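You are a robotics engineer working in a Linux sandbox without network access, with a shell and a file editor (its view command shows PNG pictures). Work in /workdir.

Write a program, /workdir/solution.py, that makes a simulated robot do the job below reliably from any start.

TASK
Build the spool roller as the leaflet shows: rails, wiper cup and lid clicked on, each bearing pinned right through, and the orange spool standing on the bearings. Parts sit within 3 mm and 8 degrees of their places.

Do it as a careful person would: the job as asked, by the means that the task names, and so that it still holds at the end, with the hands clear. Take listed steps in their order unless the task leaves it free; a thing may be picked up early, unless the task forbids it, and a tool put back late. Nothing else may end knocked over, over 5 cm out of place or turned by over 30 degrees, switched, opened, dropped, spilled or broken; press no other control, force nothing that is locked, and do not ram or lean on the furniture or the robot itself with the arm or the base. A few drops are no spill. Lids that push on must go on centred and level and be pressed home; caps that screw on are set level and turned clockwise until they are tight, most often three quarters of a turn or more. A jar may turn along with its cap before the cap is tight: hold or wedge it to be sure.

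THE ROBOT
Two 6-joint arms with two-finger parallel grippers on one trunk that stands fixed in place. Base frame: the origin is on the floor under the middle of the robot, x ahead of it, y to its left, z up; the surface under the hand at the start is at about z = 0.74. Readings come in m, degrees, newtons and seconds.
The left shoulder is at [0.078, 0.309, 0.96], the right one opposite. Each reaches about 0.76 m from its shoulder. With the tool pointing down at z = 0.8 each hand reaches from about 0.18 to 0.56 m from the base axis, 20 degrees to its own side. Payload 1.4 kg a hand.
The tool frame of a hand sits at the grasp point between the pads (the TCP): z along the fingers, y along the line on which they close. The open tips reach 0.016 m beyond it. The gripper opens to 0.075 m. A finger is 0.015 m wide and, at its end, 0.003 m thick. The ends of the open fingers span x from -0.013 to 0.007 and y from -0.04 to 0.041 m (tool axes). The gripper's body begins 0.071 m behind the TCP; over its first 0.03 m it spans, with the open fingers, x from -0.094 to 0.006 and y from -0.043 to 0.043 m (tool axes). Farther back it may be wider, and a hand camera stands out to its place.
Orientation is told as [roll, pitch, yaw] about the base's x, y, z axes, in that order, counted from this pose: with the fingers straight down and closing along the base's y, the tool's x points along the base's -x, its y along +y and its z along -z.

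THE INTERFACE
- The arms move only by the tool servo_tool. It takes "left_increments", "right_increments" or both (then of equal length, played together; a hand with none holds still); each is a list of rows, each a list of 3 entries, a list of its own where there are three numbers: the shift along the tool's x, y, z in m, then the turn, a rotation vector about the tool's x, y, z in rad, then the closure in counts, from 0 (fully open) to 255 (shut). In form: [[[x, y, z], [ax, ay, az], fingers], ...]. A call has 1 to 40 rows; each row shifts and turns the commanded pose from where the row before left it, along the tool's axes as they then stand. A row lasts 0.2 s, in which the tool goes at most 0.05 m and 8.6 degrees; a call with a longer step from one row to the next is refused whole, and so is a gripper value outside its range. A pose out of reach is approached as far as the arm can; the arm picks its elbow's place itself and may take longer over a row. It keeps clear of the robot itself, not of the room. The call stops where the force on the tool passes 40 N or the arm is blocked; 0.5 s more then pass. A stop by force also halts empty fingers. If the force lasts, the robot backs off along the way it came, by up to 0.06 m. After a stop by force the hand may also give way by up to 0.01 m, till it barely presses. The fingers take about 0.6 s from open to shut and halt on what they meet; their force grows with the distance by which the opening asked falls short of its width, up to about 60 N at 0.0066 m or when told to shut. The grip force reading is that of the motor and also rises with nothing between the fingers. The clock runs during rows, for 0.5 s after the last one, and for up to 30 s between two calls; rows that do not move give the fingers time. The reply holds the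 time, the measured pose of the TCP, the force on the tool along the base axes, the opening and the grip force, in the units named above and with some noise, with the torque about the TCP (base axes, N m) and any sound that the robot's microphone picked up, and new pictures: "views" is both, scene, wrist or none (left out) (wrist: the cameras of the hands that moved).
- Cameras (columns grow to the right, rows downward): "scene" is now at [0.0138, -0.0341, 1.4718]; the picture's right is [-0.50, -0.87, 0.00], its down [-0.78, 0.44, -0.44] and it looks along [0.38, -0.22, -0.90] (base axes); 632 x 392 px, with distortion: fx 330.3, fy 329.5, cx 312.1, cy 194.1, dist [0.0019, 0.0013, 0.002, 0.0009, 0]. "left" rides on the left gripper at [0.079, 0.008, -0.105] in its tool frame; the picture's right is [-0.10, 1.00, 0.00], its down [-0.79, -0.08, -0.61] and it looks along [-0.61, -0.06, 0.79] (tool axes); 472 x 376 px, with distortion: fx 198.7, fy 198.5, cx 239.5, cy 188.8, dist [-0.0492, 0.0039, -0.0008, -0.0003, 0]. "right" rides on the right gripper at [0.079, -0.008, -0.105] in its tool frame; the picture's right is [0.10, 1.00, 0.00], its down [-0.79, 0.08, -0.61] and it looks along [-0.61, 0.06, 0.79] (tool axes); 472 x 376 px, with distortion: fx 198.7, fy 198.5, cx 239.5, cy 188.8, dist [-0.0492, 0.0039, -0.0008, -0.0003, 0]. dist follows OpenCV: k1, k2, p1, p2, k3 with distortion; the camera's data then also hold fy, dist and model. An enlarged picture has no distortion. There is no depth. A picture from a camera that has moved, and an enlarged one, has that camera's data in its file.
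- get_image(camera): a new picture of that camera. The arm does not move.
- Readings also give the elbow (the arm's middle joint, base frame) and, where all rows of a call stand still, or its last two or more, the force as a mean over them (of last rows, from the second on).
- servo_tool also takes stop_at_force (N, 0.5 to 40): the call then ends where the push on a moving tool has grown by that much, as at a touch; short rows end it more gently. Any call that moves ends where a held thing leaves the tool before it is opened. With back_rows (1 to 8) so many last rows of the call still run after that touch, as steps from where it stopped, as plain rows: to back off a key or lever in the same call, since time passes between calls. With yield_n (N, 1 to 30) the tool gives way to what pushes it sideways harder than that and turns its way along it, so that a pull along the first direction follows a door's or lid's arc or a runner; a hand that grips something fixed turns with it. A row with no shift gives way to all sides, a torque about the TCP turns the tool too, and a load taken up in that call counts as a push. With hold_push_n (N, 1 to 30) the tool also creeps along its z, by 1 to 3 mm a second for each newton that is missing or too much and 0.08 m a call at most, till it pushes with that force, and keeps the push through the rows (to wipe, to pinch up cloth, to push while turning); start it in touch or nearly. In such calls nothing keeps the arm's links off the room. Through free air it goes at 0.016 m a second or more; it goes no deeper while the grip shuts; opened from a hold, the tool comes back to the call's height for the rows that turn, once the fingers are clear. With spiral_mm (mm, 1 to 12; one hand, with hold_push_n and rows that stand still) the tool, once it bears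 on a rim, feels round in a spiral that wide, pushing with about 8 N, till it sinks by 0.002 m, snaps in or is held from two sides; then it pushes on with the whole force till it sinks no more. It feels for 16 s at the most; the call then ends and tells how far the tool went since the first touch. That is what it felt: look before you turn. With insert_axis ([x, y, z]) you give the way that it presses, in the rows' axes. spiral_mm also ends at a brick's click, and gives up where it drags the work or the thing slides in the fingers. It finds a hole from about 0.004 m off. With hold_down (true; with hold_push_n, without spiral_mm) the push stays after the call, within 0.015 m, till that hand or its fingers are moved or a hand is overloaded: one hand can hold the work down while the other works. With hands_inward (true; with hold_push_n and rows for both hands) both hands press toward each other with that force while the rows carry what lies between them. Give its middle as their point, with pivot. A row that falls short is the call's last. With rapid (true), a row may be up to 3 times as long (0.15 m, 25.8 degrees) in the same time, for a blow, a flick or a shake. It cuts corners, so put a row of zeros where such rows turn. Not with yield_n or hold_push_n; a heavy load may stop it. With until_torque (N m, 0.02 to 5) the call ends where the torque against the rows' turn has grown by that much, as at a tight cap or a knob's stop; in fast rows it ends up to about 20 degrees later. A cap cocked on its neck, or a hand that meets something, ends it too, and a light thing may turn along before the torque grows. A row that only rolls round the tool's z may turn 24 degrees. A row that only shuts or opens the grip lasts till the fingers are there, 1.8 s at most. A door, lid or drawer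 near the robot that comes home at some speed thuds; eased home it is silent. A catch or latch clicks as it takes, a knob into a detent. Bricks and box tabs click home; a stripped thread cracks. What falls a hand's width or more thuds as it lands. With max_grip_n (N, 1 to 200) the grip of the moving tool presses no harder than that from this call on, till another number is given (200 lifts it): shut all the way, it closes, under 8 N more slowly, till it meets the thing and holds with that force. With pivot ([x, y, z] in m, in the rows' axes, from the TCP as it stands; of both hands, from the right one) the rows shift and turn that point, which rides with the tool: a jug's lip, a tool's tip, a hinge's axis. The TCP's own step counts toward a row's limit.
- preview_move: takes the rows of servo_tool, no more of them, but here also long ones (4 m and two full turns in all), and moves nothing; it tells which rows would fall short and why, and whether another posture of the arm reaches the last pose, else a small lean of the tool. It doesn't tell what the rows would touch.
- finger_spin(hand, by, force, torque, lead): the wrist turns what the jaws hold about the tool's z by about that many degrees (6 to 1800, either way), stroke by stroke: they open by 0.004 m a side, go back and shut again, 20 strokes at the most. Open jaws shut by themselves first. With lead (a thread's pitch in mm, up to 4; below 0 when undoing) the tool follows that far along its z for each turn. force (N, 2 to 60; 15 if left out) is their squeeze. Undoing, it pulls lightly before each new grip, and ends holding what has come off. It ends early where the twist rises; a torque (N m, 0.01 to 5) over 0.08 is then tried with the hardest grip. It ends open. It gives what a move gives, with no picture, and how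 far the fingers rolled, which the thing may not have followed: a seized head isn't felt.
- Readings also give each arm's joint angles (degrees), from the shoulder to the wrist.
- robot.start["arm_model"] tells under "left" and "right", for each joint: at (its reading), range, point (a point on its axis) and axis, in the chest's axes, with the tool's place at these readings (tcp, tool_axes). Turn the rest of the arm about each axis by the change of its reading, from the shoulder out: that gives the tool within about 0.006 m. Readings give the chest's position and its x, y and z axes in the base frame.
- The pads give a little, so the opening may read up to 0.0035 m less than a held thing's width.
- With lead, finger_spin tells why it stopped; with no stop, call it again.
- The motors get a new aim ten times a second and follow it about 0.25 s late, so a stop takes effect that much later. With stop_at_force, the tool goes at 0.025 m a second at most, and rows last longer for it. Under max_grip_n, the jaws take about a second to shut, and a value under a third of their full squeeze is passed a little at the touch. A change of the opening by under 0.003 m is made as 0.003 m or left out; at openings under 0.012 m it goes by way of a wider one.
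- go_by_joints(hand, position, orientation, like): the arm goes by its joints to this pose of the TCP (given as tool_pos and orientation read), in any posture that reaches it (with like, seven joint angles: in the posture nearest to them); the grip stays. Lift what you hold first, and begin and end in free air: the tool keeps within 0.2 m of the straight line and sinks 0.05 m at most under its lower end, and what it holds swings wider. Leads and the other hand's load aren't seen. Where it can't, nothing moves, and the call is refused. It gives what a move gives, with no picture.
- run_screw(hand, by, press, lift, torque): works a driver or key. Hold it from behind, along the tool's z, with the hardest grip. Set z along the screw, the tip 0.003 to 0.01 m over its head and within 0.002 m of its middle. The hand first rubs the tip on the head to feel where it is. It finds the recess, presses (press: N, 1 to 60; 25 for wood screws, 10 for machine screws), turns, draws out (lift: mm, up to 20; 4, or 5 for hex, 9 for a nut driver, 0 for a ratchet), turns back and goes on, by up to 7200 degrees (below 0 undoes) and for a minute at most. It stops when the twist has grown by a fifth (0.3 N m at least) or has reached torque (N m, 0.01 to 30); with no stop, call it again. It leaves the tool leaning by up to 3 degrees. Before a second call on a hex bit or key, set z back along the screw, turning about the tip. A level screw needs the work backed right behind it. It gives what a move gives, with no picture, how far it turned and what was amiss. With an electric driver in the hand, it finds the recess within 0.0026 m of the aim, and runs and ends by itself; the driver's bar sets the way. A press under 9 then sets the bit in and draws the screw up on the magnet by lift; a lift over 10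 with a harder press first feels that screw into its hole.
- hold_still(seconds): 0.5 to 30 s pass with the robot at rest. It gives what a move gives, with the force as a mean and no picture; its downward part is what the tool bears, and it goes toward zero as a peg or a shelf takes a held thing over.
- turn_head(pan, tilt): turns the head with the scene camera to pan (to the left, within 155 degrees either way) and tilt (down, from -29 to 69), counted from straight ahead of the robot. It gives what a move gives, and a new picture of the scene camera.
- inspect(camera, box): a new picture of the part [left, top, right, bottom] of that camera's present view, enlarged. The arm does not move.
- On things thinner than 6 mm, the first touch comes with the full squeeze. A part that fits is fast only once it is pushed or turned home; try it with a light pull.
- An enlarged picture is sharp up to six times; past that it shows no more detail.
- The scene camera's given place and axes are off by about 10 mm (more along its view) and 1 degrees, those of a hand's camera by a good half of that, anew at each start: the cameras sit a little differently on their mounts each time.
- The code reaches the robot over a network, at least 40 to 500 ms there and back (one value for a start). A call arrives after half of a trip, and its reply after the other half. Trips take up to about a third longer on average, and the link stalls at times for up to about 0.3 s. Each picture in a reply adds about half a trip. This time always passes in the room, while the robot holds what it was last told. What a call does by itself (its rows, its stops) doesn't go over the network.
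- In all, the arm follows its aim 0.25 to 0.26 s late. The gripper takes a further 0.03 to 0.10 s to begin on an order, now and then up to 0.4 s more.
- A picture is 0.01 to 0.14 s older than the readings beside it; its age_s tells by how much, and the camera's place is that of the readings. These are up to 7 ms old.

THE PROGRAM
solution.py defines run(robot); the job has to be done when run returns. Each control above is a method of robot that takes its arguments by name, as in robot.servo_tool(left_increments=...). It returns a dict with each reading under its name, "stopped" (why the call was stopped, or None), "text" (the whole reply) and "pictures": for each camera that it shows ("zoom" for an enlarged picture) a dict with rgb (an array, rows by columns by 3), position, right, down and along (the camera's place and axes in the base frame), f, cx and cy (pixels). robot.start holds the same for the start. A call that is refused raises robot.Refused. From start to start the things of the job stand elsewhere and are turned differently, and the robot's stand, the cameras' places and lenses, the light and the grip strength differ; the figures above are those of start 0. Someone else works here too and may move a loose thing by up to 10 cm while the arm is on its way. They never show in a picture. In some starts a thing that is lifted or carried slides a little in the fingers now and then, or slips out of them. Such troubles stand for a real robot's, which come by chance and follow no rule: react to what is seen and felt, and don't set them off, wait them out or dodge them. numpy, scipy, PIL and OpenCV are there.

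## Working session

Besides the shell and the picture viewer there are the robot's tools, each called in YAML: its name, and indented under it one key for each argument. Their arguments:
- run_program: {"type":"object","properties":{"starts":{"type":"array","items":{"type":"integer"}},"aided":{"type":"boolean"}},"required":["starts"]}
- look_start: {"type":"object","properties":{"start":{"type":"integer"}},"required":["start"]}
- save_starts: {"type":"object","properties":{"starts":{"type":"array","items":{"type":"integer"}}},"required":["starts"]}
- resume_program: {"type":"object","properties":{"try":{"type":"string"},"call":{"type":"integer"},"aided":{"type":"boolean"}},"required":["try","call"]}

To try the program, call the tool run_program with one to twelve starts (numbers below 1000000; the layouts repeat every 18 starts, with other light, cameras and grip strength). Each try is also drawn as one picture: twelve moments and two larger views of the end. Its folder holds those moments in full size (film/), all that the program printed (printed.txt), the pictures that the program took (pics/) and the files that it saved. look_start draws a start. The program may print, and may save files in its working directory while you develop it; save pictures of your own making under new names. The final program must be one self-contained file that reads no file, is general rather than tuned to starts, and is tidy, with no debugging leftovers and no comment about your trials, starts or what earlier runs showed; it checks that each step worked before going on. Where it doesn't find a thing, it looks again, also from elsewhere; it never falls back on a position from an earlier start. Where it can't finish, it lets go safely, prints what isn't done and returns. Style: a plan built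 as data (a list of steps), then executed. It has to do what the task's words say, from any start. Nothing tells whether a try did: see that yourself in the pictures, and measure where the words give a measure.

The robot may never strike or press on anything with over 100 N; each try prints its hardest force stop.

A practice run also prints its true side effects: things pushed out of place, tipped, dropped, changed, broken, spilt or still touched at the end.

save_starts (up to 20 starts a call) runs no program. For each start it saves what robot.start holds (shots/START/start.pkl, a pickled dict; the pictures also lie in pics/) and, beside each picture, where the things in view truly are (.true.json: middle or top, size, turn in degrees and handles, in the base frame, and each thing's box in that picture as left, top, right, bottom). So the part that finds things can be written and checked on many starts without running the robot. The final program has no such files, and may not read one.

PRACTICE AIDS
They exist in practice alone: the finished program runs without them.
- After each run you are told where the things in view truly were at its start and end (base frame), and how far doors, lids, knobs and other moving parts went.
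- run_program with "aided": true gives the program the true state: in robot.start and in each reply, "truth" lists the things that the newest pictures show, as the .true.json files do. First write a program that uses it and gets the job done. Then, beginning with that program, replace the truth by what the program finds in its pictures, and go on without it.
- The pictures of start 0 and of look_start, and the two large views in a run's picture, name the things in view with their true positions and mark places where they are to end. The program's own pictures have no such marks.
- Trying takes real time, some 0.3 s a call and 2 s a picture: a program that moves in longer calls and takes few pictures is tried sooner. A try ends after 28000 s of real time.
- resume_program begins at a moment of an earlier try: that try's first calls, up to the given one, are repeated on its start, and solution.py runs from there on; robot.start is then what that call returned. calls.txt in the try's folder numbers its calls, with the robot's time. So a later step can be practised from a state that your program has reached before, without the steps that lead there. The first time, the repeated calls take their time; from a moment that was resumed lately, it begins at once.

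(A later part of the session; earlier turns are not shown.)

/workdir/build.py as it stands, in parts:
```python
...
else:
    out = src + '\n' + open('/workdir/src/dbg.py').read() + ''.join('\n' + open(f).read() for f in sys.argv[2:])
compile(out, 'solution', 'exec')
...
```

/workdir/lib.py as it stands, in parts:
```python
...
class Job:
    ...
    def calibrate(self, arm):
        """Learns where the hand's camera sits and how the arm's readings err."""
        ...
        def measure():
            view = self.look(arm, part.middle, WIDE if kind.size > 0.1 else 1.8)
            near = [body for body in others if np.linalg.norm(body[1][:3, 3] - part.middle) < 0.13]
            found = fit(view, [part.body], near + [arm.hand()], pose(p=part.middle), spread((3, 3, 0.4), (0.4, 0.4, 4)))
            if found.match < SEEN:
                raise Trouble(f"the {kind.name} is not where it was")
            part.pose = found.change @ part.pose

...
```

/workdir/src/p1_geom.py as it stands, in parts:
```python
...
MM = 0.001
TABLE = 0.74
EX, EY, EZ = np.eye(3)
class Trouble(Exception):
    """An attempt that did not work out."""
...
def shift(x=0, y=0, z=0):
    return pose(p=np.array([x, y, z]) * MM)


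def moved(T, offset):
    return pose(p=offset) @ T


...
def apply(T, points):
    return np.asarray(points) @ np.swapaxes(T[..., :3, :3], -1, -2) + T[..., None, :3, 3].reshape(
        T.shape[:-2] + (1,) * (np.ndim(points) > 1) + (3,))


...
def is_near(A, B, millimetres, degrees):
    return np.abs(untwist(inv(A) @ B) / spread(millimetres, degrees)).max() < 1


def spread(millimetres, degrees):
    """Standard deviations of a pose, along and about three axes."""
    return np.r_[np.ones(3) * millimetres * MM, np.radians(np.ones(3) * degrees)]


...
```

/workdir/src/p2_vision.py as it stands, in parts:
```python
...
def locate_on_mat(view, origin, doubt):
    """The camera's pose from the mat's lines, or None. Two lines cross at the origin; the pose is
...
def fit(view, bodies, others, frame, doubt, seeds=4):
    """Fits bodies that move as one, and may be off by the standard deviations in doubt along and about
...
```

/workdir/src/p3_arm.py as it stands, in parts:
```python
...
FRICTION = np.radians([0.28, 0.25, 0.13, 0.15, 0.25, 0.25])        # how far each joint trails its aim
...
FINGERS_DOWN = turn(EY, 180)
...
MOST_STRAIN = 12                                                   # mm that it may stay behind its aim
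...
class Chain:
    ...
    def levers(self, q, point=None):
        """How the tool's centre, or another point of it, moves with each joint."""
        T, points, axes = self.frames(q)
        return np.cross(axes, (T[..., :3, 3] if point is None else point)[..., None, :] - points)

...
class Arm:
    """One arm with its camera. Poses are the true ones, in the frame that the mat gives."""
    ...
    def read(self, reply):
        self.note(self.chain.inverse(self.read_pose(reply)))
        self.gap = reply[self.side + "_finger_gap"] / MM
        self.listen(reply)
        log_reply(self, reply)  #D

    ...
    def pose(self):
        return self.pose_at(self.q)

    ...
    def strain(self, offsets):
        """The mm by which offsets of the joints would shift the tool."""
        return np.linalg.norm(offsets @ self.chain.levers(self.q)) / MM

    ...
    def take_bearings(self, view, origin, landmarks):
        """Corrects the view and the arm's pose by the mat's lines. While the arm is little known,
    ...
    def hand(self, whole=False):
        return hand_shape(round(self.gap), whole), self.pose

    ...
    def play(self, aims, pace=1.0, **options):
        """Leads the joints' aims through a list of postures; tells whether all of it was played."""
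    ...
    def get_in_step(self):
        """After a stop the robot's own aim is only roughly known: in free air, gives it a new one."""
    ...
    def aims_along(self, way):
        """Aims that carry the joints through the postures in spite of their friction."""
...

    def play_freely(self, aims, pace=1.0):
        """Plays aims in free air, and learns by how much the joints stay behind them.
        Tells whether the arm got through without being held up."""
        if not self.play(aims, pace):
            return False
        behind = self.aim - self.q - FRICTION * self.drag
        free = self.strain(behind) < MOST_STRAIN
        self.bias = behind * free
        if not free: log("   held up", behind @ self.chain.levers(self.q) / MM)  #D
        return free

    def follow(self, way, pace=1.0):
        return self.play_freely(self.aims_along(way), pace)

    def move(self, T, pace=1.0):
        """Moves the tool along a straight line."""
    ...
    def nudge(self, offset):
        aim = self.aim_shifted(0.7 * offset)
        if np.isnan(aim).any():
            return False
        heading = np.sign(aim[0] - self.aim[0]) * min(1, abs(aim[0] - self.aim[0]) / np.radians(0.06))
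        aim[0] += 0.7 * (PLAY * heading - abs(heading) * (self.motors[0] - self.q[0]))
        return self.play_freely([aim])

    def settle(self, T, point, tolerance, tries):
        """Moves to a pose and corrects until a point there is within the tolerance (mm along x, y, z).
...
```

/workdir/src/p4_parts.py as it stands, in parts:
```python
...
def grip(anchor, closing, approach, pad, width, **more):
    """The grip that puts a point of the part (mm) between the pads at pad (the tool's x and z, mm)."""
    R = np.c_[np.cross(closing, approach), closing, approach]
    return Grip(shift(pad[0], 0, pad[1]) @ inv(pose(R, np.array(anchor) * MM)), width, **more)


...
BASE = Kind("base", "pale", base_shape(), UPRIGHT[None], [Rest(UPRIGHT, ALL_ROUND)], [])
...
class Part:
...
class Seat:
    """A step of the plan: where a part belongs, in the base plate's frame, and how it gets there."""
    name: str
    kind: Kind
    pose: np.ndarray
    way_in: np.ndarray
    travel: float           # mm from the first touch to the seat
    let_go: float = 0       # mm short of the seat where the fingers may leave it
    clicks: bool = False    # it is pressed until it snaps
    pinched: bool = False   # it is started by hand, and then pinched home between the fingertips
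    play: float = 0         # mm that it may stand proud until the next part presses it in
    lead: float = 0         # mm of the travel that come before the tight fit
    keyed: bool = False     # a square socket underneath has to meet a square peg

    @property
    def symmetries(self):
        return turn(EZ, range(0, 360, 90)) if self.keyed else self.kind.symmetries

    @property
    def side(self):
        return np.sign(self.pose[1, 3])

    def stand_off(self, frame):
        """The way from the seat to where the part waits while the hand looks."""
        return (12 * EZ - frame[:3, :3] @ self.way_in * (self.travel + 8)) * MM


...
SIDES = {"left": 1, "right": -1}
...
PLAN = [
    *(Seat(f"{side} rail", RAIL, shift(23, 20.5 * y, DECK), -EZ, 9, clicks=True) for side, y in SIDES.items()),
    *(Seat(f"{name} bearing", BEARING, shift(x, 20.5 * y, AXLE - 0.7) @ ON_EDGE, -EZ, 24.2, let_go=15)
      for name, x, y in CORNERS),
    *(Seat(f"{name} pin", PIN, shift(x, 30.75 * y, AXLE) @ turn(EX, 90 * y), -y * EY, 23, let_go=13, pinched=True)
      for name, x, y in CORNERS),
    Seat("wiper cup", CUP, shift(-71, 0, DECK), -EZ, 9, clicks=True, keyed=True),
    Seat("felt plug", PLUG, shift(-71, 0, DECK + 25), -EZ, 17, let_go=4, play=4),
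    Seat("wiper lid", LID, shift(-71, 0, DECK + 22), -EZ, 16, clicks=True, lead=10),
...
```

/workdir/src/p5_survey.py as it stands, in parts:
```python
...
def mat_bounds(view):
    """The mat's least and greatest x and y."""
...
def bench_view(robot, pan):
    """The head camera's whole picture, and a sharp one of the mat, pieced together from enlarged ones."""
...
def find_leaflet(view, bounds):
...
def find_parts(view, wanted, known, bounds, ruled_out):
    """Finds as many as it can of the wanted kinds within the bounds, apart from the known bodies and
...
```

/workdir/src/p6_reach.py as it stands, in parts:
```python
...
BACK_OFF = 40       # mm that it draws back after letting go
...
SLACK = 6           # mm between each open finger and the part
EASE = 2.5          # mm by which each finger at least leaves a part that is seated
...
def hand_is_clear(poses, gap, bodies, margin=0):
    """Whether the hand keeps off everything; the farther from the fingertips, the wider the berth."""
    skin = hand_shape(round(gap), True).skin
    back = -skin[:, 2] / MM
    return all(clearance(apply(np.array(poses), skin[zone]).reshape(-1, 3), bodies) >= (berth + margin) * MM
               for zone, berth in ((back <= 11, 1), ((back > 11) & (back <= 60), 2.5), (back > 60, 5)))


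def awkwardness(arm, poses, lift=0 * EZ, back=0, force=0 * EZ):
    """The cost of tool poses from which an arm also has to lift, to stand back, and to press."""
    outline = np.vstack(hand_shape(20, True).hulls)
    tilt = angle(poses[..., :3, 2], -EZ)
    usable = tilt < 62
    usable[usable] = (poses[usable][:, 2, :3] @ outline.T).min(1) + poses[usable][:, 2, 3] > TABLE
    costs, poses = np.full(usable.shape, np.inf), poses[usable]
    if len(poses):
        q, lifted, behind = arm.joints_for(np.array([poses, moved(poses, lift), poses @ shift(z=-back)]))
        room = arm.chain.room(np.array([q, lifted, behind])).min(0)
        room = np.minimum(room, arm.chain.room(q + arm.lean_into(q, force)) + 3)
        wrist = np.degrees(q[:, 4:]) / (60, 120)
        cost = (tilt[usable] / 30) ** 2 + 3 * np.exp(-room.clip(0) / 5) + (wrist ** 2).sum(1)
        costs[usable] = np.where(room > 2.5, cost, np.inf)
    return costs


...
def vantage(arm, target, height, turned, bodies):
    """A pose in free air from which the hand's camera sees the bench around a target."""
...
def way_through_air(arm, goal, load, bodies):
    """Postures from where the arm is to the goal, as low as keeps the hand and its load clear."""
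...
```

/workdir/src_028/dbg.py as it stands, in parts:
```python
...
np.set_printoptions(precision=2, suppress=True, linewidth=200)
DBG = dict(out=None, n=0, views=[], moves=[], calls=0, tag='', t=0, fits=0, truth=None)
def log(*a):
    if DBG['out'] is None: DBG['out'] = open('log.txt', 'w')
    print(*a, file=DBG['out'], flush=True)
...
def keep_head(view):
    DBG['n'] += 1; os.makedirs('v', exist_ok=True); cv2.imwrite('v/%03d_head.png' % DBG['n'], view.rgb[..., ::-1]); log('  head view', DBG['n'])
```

```bash
cd /workdir && ls runs | tail -30 | tr '\n' ' '; echo; grep -h "heard" runs/028_*/log.txt | sed 's/.*\[//' | sort | uniq -c; ls runs/028_*/v/*head* | head -20; cat dev/t_find.py; cat dev/t_plan.py
```

```text
013_start14 014_start14 015_start14 016_start14 017_start14 018_start14 019_start14 020_start14 021_start14 022_start14 023_start14 024_start113 024_start118 025_start180 025_start181 025_start182 025_start183 025_start184 025_start185 025_start186 025_start187 025_start188 025_start189 025_start190 025_start191 026_start2 027_start2 028_start207 028_start209 029_start11 
      3 'heard: pop']
      6 'heard: snap']
runs/028_start207/v/001_head.png
runs/028_start207/v/045_head.png
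runs/028_start207/v/046_head.png
runs/028_start207/v/047_head.png
runs/028_start207/v/061_head.png
runs/028_start207/v/062_head.png
runs/028_start207/v/063_head.png
runs/028_start207/v/079_head.png
runs/028_start207/v/080_head.png
runs/028_start207/v/081_head.png
runs/028_start207/v/090_head.png
runs/028_start207/v/091_head.png
runs/028_start207/v/092_head.png
runs/028_start207/v/101_head.png
runs/028_start207/v/102_head.png
runs/028_start207/v/103_head.png
runs/028_start207/v/112_head.png
runs/028_start207/v/113_head.png
runs/028_start207/v/114_head.png
runs/028_start207/v/124_head.png
import sys; sys.path.insert(0,'/workdir/dev')
from data import *
import lib
ALL=[BASE]+[s.kind for s in PLAN]
ims=[]
for f in (FOLDERS if len(sys.argv)<2 else [FOLDERS[int(k)] for k in sys.argv[1:]]):
    t=time.time(); o,v=bench_view(Replay(f),0); L=layout(f); log('#####',L)
    T=locate_on_mat(v,np.zeros(2),1.0); T[:2,3]=v.T[:2,3]; o.T=v.T=T; B=mat_bounds(v)
    leaf=find_leaflet(o,B); t1=time.time()
    finds=find_parts(v,ALL,[leaf],B+[(-.07,-.1),(.01,.15)])
    tr=truth(L); base=[x for x in finds if x.part.kind is BASE]
    off=np.r_[base[0].part.pose[:2,3]-BASES[L],0] if base else np.zeros(3); out=[]
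    for x in finds:
        c=[np.array(t_['centre']) for t_ in tr if x.part.kind.name in t_['name']]; e=min(c,key=lambda c:np.linalg.norm(c+off-x.part.middle))+off-x.part.middle
        out.append('%s %.2f %.0f%s'%(x.part.kind.name[:3],x.score,np.linalg.norm(e)/MM,'h' if x.holders else ''))
    print(L,len(finds),'%.0f+%.0fs'%(t1-t,time.time()-t1),'|'.join(out))
    pickle.dump(([(x.part.kind.name,moved(x.part.pose,-off),[moved(T,-off) for s,T in x.holders]) for x in finds],moved(leaf[1],-off)),open("/workdir/dev/found_%d.pkl"%L,"wb"))
    im=overlay(v,[x.part.body for x in finds],[]); im=overlay(v,[leaf],[],im,(255,0,255))
    for x in finds:
        for s,T in x.holders:
            for h in s.hulls: cv2.polylines(im,[cv2.convexHull(v.pixels(apply(T,h)).astype(np.int32))],True,(0,255,255))
    ims.append(im)
cv2.imwrite('/tmp/m.png',ims[0])
import sys; sys.path.insert(0,'/workdir/dev')
from data import *
class R: pass
def world(L,leaf_dx=.14):
    r=R(); r.start=pickle.load(open('/workdir/shots/%d/start.pkl'%L,'rb')); arms=[Arm(r,h) for h in SIDES]
    parts=[]; fixed=[]
    for t in truth(L):
        c=np.array(t['centre']); n=t['name']; on=pose(p=(c[0],c[1],TABLE))
        def put(kind,k,yaw):
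            rest=kind.rests[k]; G=on@turn(EZ,yaw); parts.append(Part(kind,G@kind.resting(rest)))
            if rest.holder: fixed.append((rest.holder,G))
        if 'roller base' in n: base=on
        if 'rail' in n: put(RAIL,int(t['tilt']>45),t['yaw']+90 if t['tilt']<45 else -18)
        if 'bearing' in n: put(BEARING,0,0)
        if 'pin' in n: put(PIN,0,0)
        if 'wiper cup' in n: put(CUP,0,0)
        if 'wiper lid' in n: put(LID,0,0)
        if 'plug' in n: put(PLUG,0,0)
        if 'spool' in n: put(SPOOL,0,5)
    if L<12:
        found,leaf=pickle.load(open('/workdir/dev/found_%d.pkl'%L,'rb')); K={k.name:k for k in KINDS}
        parts=[Part(K[n],T) for n,T,h in found if n!='base']; fixed=[(K[n].rests[0].holder,H) for n,T,h in found for H in h]
    fixed+=[(leaflet_shape(),base@shift(leaf_dx*1000,60,0)),(BASE.shape,base)]
    return arms,parts,fixed,base,np.array(BASES[L])+[(-.19,-.305),(.16,.305)]
if __name__=='__main__':
  for L in map(int,sys.argv[1:]):
    arms,parts,fixed,base,bounds=world(L); out=[]; t0=time.time()
    if len(parts)!=14: print(L,'parts',len(parts))
    for seat in PLAN:
        desc=''
        for it in range(4):
            cands=[p for p in parts if p.kind is seat.kind]; t=time.time()
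            if not cands: break
            others=lambda p:[q.body for q in parts if q is not p]+fixed
            cs=[c for p in cands if (c:=plan_carry(arms,p,seat,base,[],others(p)))]
            if not cs or min(c.cost for c in cs)>7: cs=[c for p in cands if (c:=plan_carry(arms,p,seat,base,free_spots(arms,p,bounds,others(p)),others(p)))]
            if not cs: desc+='FAIL'; parts.remove(cands[0]); break
            c=min(cs,key=lambda c:c.cost); T1=best_pick(c.arm,seat.kind,c.part.pose,c.grip,others(c.part),seat.kind.rolls)[1]
            T2=best_fitting(c.arm,seat,base,c.grip,others(c.part))[1] if c.stop is None else best_pick(c.arm,seat.kind,c.stop,c.grip,others(c.part))[1]
            desc+='%s%.0f(%.0f,%.0f)'%(c.arm.side[0].upper(),c.cost,angle(T1[:3,2],-EZ),angle(T2[:3,2],-EZ))+('[%.0fs]'%(time.time()-t) if time.time()-t>8 else '')
            if c.stop is None: parts.remove(c.part); break
            c.part.pose=c.stop; desc+='>'
        fixed.append((seat.kind.shape,base@seat.pose)); out.append(seat.kind.name[:2]+':'+desc)
    print(L,'%.0fs'%(time.time()-t0),' '.join(out),flush=True)
```

```bash
cd /workdir && python3 mont.py /tmp/m.png 2 0.55 runs/028_start207/v/001_head.png runs/028_start209/v/001_head.png runs/028_start209/pics/000_scene.png shots/4/pics/000_scene.png; grep -n "pop" runs/028_*/log.txt | head; cat mont.py
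```

```text
runs/028_start207/log.txt:249:   !! 192.0 None ['heard: pop']
runs/028_start207/log.txt:774:   !! 644.1 None ['heard: pop']
runs/028_start207/log.txt:784:   !! 661.3 None ['heard: pop']
runs/028_start207/log.txt:786:  insert near left pin True left 14.0 popsnappop
runs/028_start207/log.txt:803:  pinched near left pin gap 32.3 popsnappopsnap
import sys
from PIL import Image, ImageDraw
def mont(files,out,cols=2,scale=1.0,label=True):
    ims=[Image.open(f).convert('RGB') for f in files]
    if scale!=1: ims=[i.resize((int(i.width*scale),int(i.height*scale)),Image.LANCZOS) for i in ims]
    w=max(i.width for i in ims);h=max(i.height for i in ims)
    rows=(len(ims)+cols-1)//cols
    W=Image.new('RGB',(w*cols,h*rows))
    d=ImageDraw.Draw(W)
    for k,i in enumerate(ims):
        W.paste(i,((k%cols)*w,(k//cols)*h))
        if label: d.text(((k%cols)*w+3,(k//cols)*h+3),files[k].split('/')[-1],fill=(255,0,255))
    W.save(out)
if __name__=='__main__':
    mont(sys.argv[4:],sys.argv[1],int(sys.argv[2]),float(sys.argv[3]))
```

View /tmp/m.png

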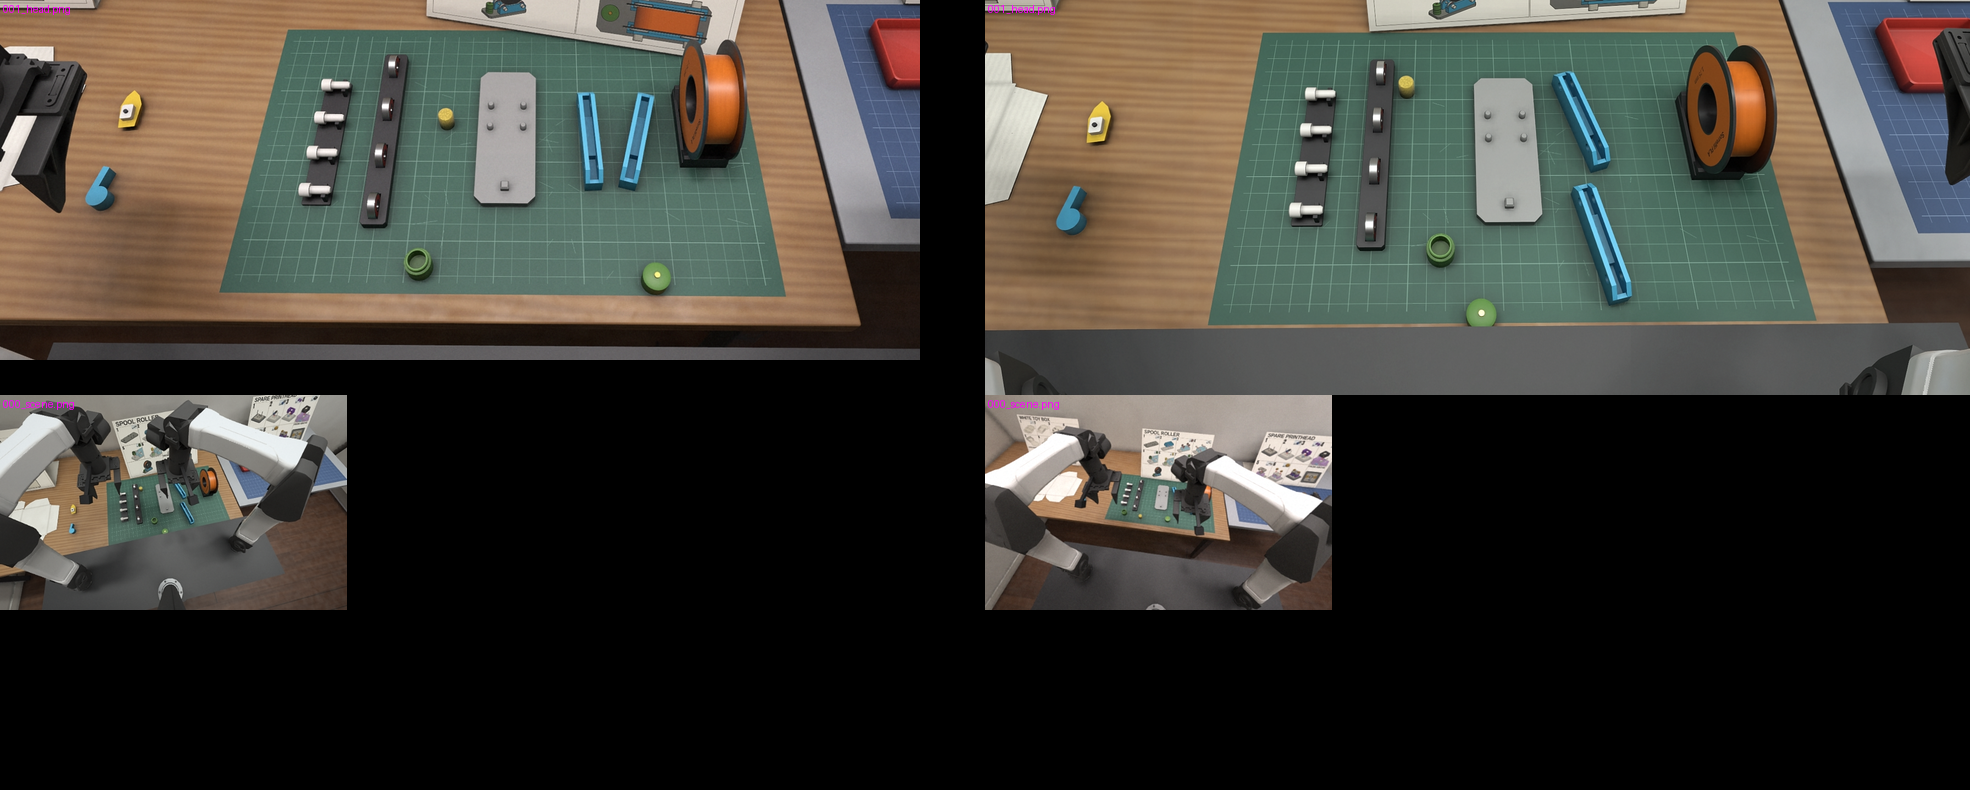

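```bash
cd /workdir && python3 - <<'EOF'
import re
p='src/p3_arm.py'; s=open(p).read()
old=s[s.index('    def play_freely(self, aims, pace=1.0):'):s.index('    def follow(self, way, pace=1.0):')]
new='''    def is_free(self):
        """Learns by how much the joints stay behind their aims; tells whether that is as little as in free air."""
        behind = self.aim - self.q - FRICTION * self.drag
        free = self.strain(behind) < MOST_STRAIN
        self.bias = behind * free
        DBG['strains'].append(self.strain(behind))  #D
        if not free: log("   held up", behind @ self.chain.levers(self.q) / MM)  #D
        return free

'''
s=s.replace(old,new)
s=s.replace('''        return self.play_freely(self.aims_along(way), pace)''','''        """Goes through postures in free air; tells whether nothing held the arm up."""
        return self.play(self.aims_along(way), pace) and self.is_free()''')
s=s.replace('return self.play_freely([aim])','return self.play([aim]) and self.is_free()')
open(p,'w').write(s)
p='src/dbg.py'; s=open(p).read()
s=s.replace("truth=None)","truth=None, strains=[])")
open(p,'w').write(s)
p='src/p4_parts.py'; s=open(p).read()
s=s.replace("    play: float = 0         # mm that it may stand proud until the next part presses it in\n","    play: float = 2.5       # mm that a picture may show it off the seat\n")
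s=s.replace('''-y * EY, 23, let_go=13, pinched=True)
      for name''','''-y * EY, 23,
           let_go=13, pinched=True, play=1.5) for name''')
s=s.replace("let_go=4, play=4)","let_go=4, play=6)")
open(p,'w').write(s)
p='src/p6_reach.py'; s=open(p).read()
s=s.replace('''def awkwardness(''','''def widest_opening(T, width, bodies):
    """The gap in mm to which the fingers can open round a part at a pose of the tool, and draw back."""
    way = [T @ shift(z=-d) for d in (0, 15, BACK_OFF)]
    return width + 2 * next((e for e in (SLACK, 4.5, 3) if hand_is_clear(way, width + 2 * e, bodies)), EASE)


def awkwardness(''')
open(p,'w').write(s)
EOF
cat > src/p7_job.py <<'EOF'
# ---------------------------------------------------------------- the job

WIDE, CLOSE = 1.3, 2.4      # enlargements of the hand cameras' pictures
SEEN = 0.42                 # the least share of the edges that have to be found of the work or of a held part
RECOGNISED = 0.54           # the same for a single part that may well not be there
ATTEMPTS = 8


class Bench:
    """What is known of the things on the bench."""

    def __init__(self):
        self.origin = self.bounds = self.base = self.leaflet = None
        self.holders, self.loose = [], []
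        self.built = {}         # for each filled seat, its part's pose in the base plate's frame
        self.pending = None     # the filled seat whose part is not yet known to be home
        self.mirages = []       # points where the head's camera saw a part and a hand's camera did not

    def seated(self, seat):
        return seat.kind.shape, self.base @ self.built[seat]

    def assembly(self, but=None):
        if self.base is None:
            return []
        return [(BASE.shape, self.base), *(self.seated(seat) for seat in self.built if seat is not but)]

    def bodies(self, but=None, holders=True):
        loose = [part.body for part in self.loose if part is not but]
        return self.assembly(but) + loose + [self.leaflet] + self.holders * holders

    def where(self, seat):
        return apply(self.base, seat.pose[:3, 3])

    def way_in(self, seat):
        return self.base[:3, :3] @ seat.way_in

    def offset(self, seat):
        """The mm by which a part is off its seat, in the base plate's frame."""
        return (self.built[seat] - seat.pose)[:3, 3] / MM

    def stands_out(self, seat):
        return max(0.0, -self.offset(seat) @ seat.way_in)

    def set_offset(self, seat, offset):
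        self.built[seat] = pose(self.built[seat][:3, :3], seat.pose[:3, 3] + offset * MM)

    def take_off(self, seat):
        self.pending = None
        return Part(seat.kind, self.base @ self.built.pop(seat))

    def refit_base(self, view, others, point, millimetres, degrees):
        """Follows the base plate, which is free to slide on the mat."""
        others = others + ([self.seated(self.pending)] if self.pending else [])
        found = fit(view, self.assembly(self.pending), others, pose(p=point),
                    spread((millimetres, millimetres, 0.01), (0.01, 0.01, degrees)))
        if found.match > SEEN:
            self.base = found.change @ self.base
        return found.match > SEEN

    def find_base(self, view):
        """Looks for the base plate where it was last seen, and then all round there."""
        last = self.base
        for x, y in sorted(product(range(-105, 106, 35), repeat=2), key=lambda xy: np.hypot(*xy)):
            self.base = shift(x, y) @ last
            if self.refit_base(view, [], self.base[:3, 3], 14, 8):
                return True
        self.base = last
        return False

    def search(self, view, wanted, hiding, ruled_out):
        """Takes in the wanted parts that the view shows, and strikes them off the list."""
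        bounds = self.bounds + [(-0.025, -0.1), (0.03, 0.15)]
        for find in find_parts(view, wanted, self.bodies(holders=False) + hiding, bounds, ruled_out):
            log("  found", find.part.kind.name, find.part.middle / MM, "%.2f" % find.score, "z", find.part.pose[:3, 2])  #D
            wanted.remove(find.part.kind)
            self.holders += [holder for holder in find.holders
                             if not any(is_near(holder[1], T, 10, 360) for _, T in self.holders)]
            if find.part.kind is BASE:
                self.base = find.part.pose
            else:
                self.loose.append(find.part)


class Job:
    def __init__(self, robot):
        self.robot, self.bench = robot, Bench()
        self.arms = [Arm(robot, side) for side in SIDES]
        self.carry = None       # the carry whose part is in a hand
        self.fitter = None      # the arm that last left a part on the work

    # ---- getting about

    def other(self, arm):
        return self.arms[arm is self.arms[0]]

    def load(self, arm):
        """What an arm holds, in its tool's frame."""
        return [(self.carry.part.kind.shape, self.carry.grip.hold)] if self.carry and self.carry.arm is arm else []

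    def in_the_way(self, arm):
        """What rides in front of a hand's camera."""
        return [arm.hand(), *((shape, arm.pose @ hold) for shape, hold in self.load(arm))]

    def check_grip(self):
        if self.carry and self.carry.arm.gap < 0.45 * self.carry.grip.width:
            name, self.carry = self.carry.part.kind.name, None
            raise Trouble(f"the {name} has left the fingers")

    def travel(self, arm, T):
        for _ in range(2):
            arm.get_in_step()
            bodies = self.bench.bodies() + [self.other(arm).hand(True)]
            done = arm.follow(way_through_air(arm, T, self.load(arm), bodies))
            self.check_grip()
            if done:
                return
        if not is_near(arm.pose, T, 20, 8):
            raise Trouble("the arm was stopped on its way")

    def park(self, arm):
        T = pose(p=(0.26, 0.45 * SIDES[arm.side], TABLE + 0.22)) @ FINGERS_DOWN
        if not is_near(arm.pose, T, 30, 10):
            self.travel(arm, T)

    def close_in(self, arm, choose, stand_off, measure):
        """Stands off from a chosen pose and measures there, until the choice stays the same."""
        last = None
        for _ in range(4):
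            T = choose()[1]
            if T is None:
                raise Trouble("the hand has no room")
            if last is not None and is_near(last, T, 7, 11):
                return T
            self.travel(arm, stand_off(T))
            measure()
            last = T
        raise Trouble("the pictures do not agree")

    def reach_in(self, arm, T, point, tolerance):
        """Brings the open fingers round a part, and draws them back if they meet something."""
        if not (arm.settle(T @ shift(z=-16), point, 1.8, 2) and arm.settle(T, point, tolerance, 4)):
            arm.move(T @ shift(z=-BACK_OFF))
            raise Trouble("the fingers have met something")

    # ---- looking

    def look(self, arm, point, zoom=WIDE):
        view = arm.look(point, zoom)
        arm.take_bearings(view, self.bench.origin, self.bench.bodies())
        return view

    def head_view(self, pan):
        bench = self.bench
        overview, view = bench_view(self.robot, pan)
        first = bench.leaflet is None
        T = locate_on_mat(view, np.zeros(2) if first else bench.origin, 0.04 if first else 0.015)
        if T is None:
            return None
        if first:
            bench.origin = (view.eye - T[:3, 3])[:2]
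            T = moved(T, np.r_[bench.origin, 0])
        overview.T = view.T = T
        keep_head(view)  #D
        if first:
            bench.bounds = mat_bounds(view)
            bench.leaflet = find_leaflet(overview, bench.bounds)
        return view

    def survey(self, next_kind):
        """Finds the base plate and the parts that are still to be fitted: with the head's camera, and
        then with the hands' cameras if the next part is missing."""
        bench, based = self.bench, False
        for arm in self.arms if bench.leaflet else ():
            self.park(arm)
        wanted = [BASE] * (bench.base is None) + [seat.kind for seat in PLAN if seat not in bench.built]
        if self.carry:
            wanted.remove(self.carry.part.kind)
        bench.loose = []
        for pan in (0, 20, -20):
            view = self.head_view(pan)
            if view is not None:
                based = based or BASE not in wanted and bench.find_base(view)
                seeking = BASE in wanted
                bench.search(view, wanted, [], bench.mirages)
                based = based or seeking and BASE not in wanted
            if based and not wanted:
                break
        if not based:
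            raise Trouble("the base plate is not to be seen")
        for arm in self.arms:
            if not arm.sightings:
                self.calibrate(arm)
        for arm in self.arms:
            for x, y in ((-120, 40), (40, 40), (-90, 170), (60, 170)):
                if wanted:
                    target = apply(bench.base, np.array((x, y * SIDES[arm.side], 0)) * MM)
                    self.travel(arm, vantage(arm, target, 150, (15, 0, 0), bench.bodies()))
                    bench.search(self.look(arm, target, 1.2), wanted, self.in_the_way(arm), [])
            self.park(arm)
EOF
echo
```

```text
(no output)
```

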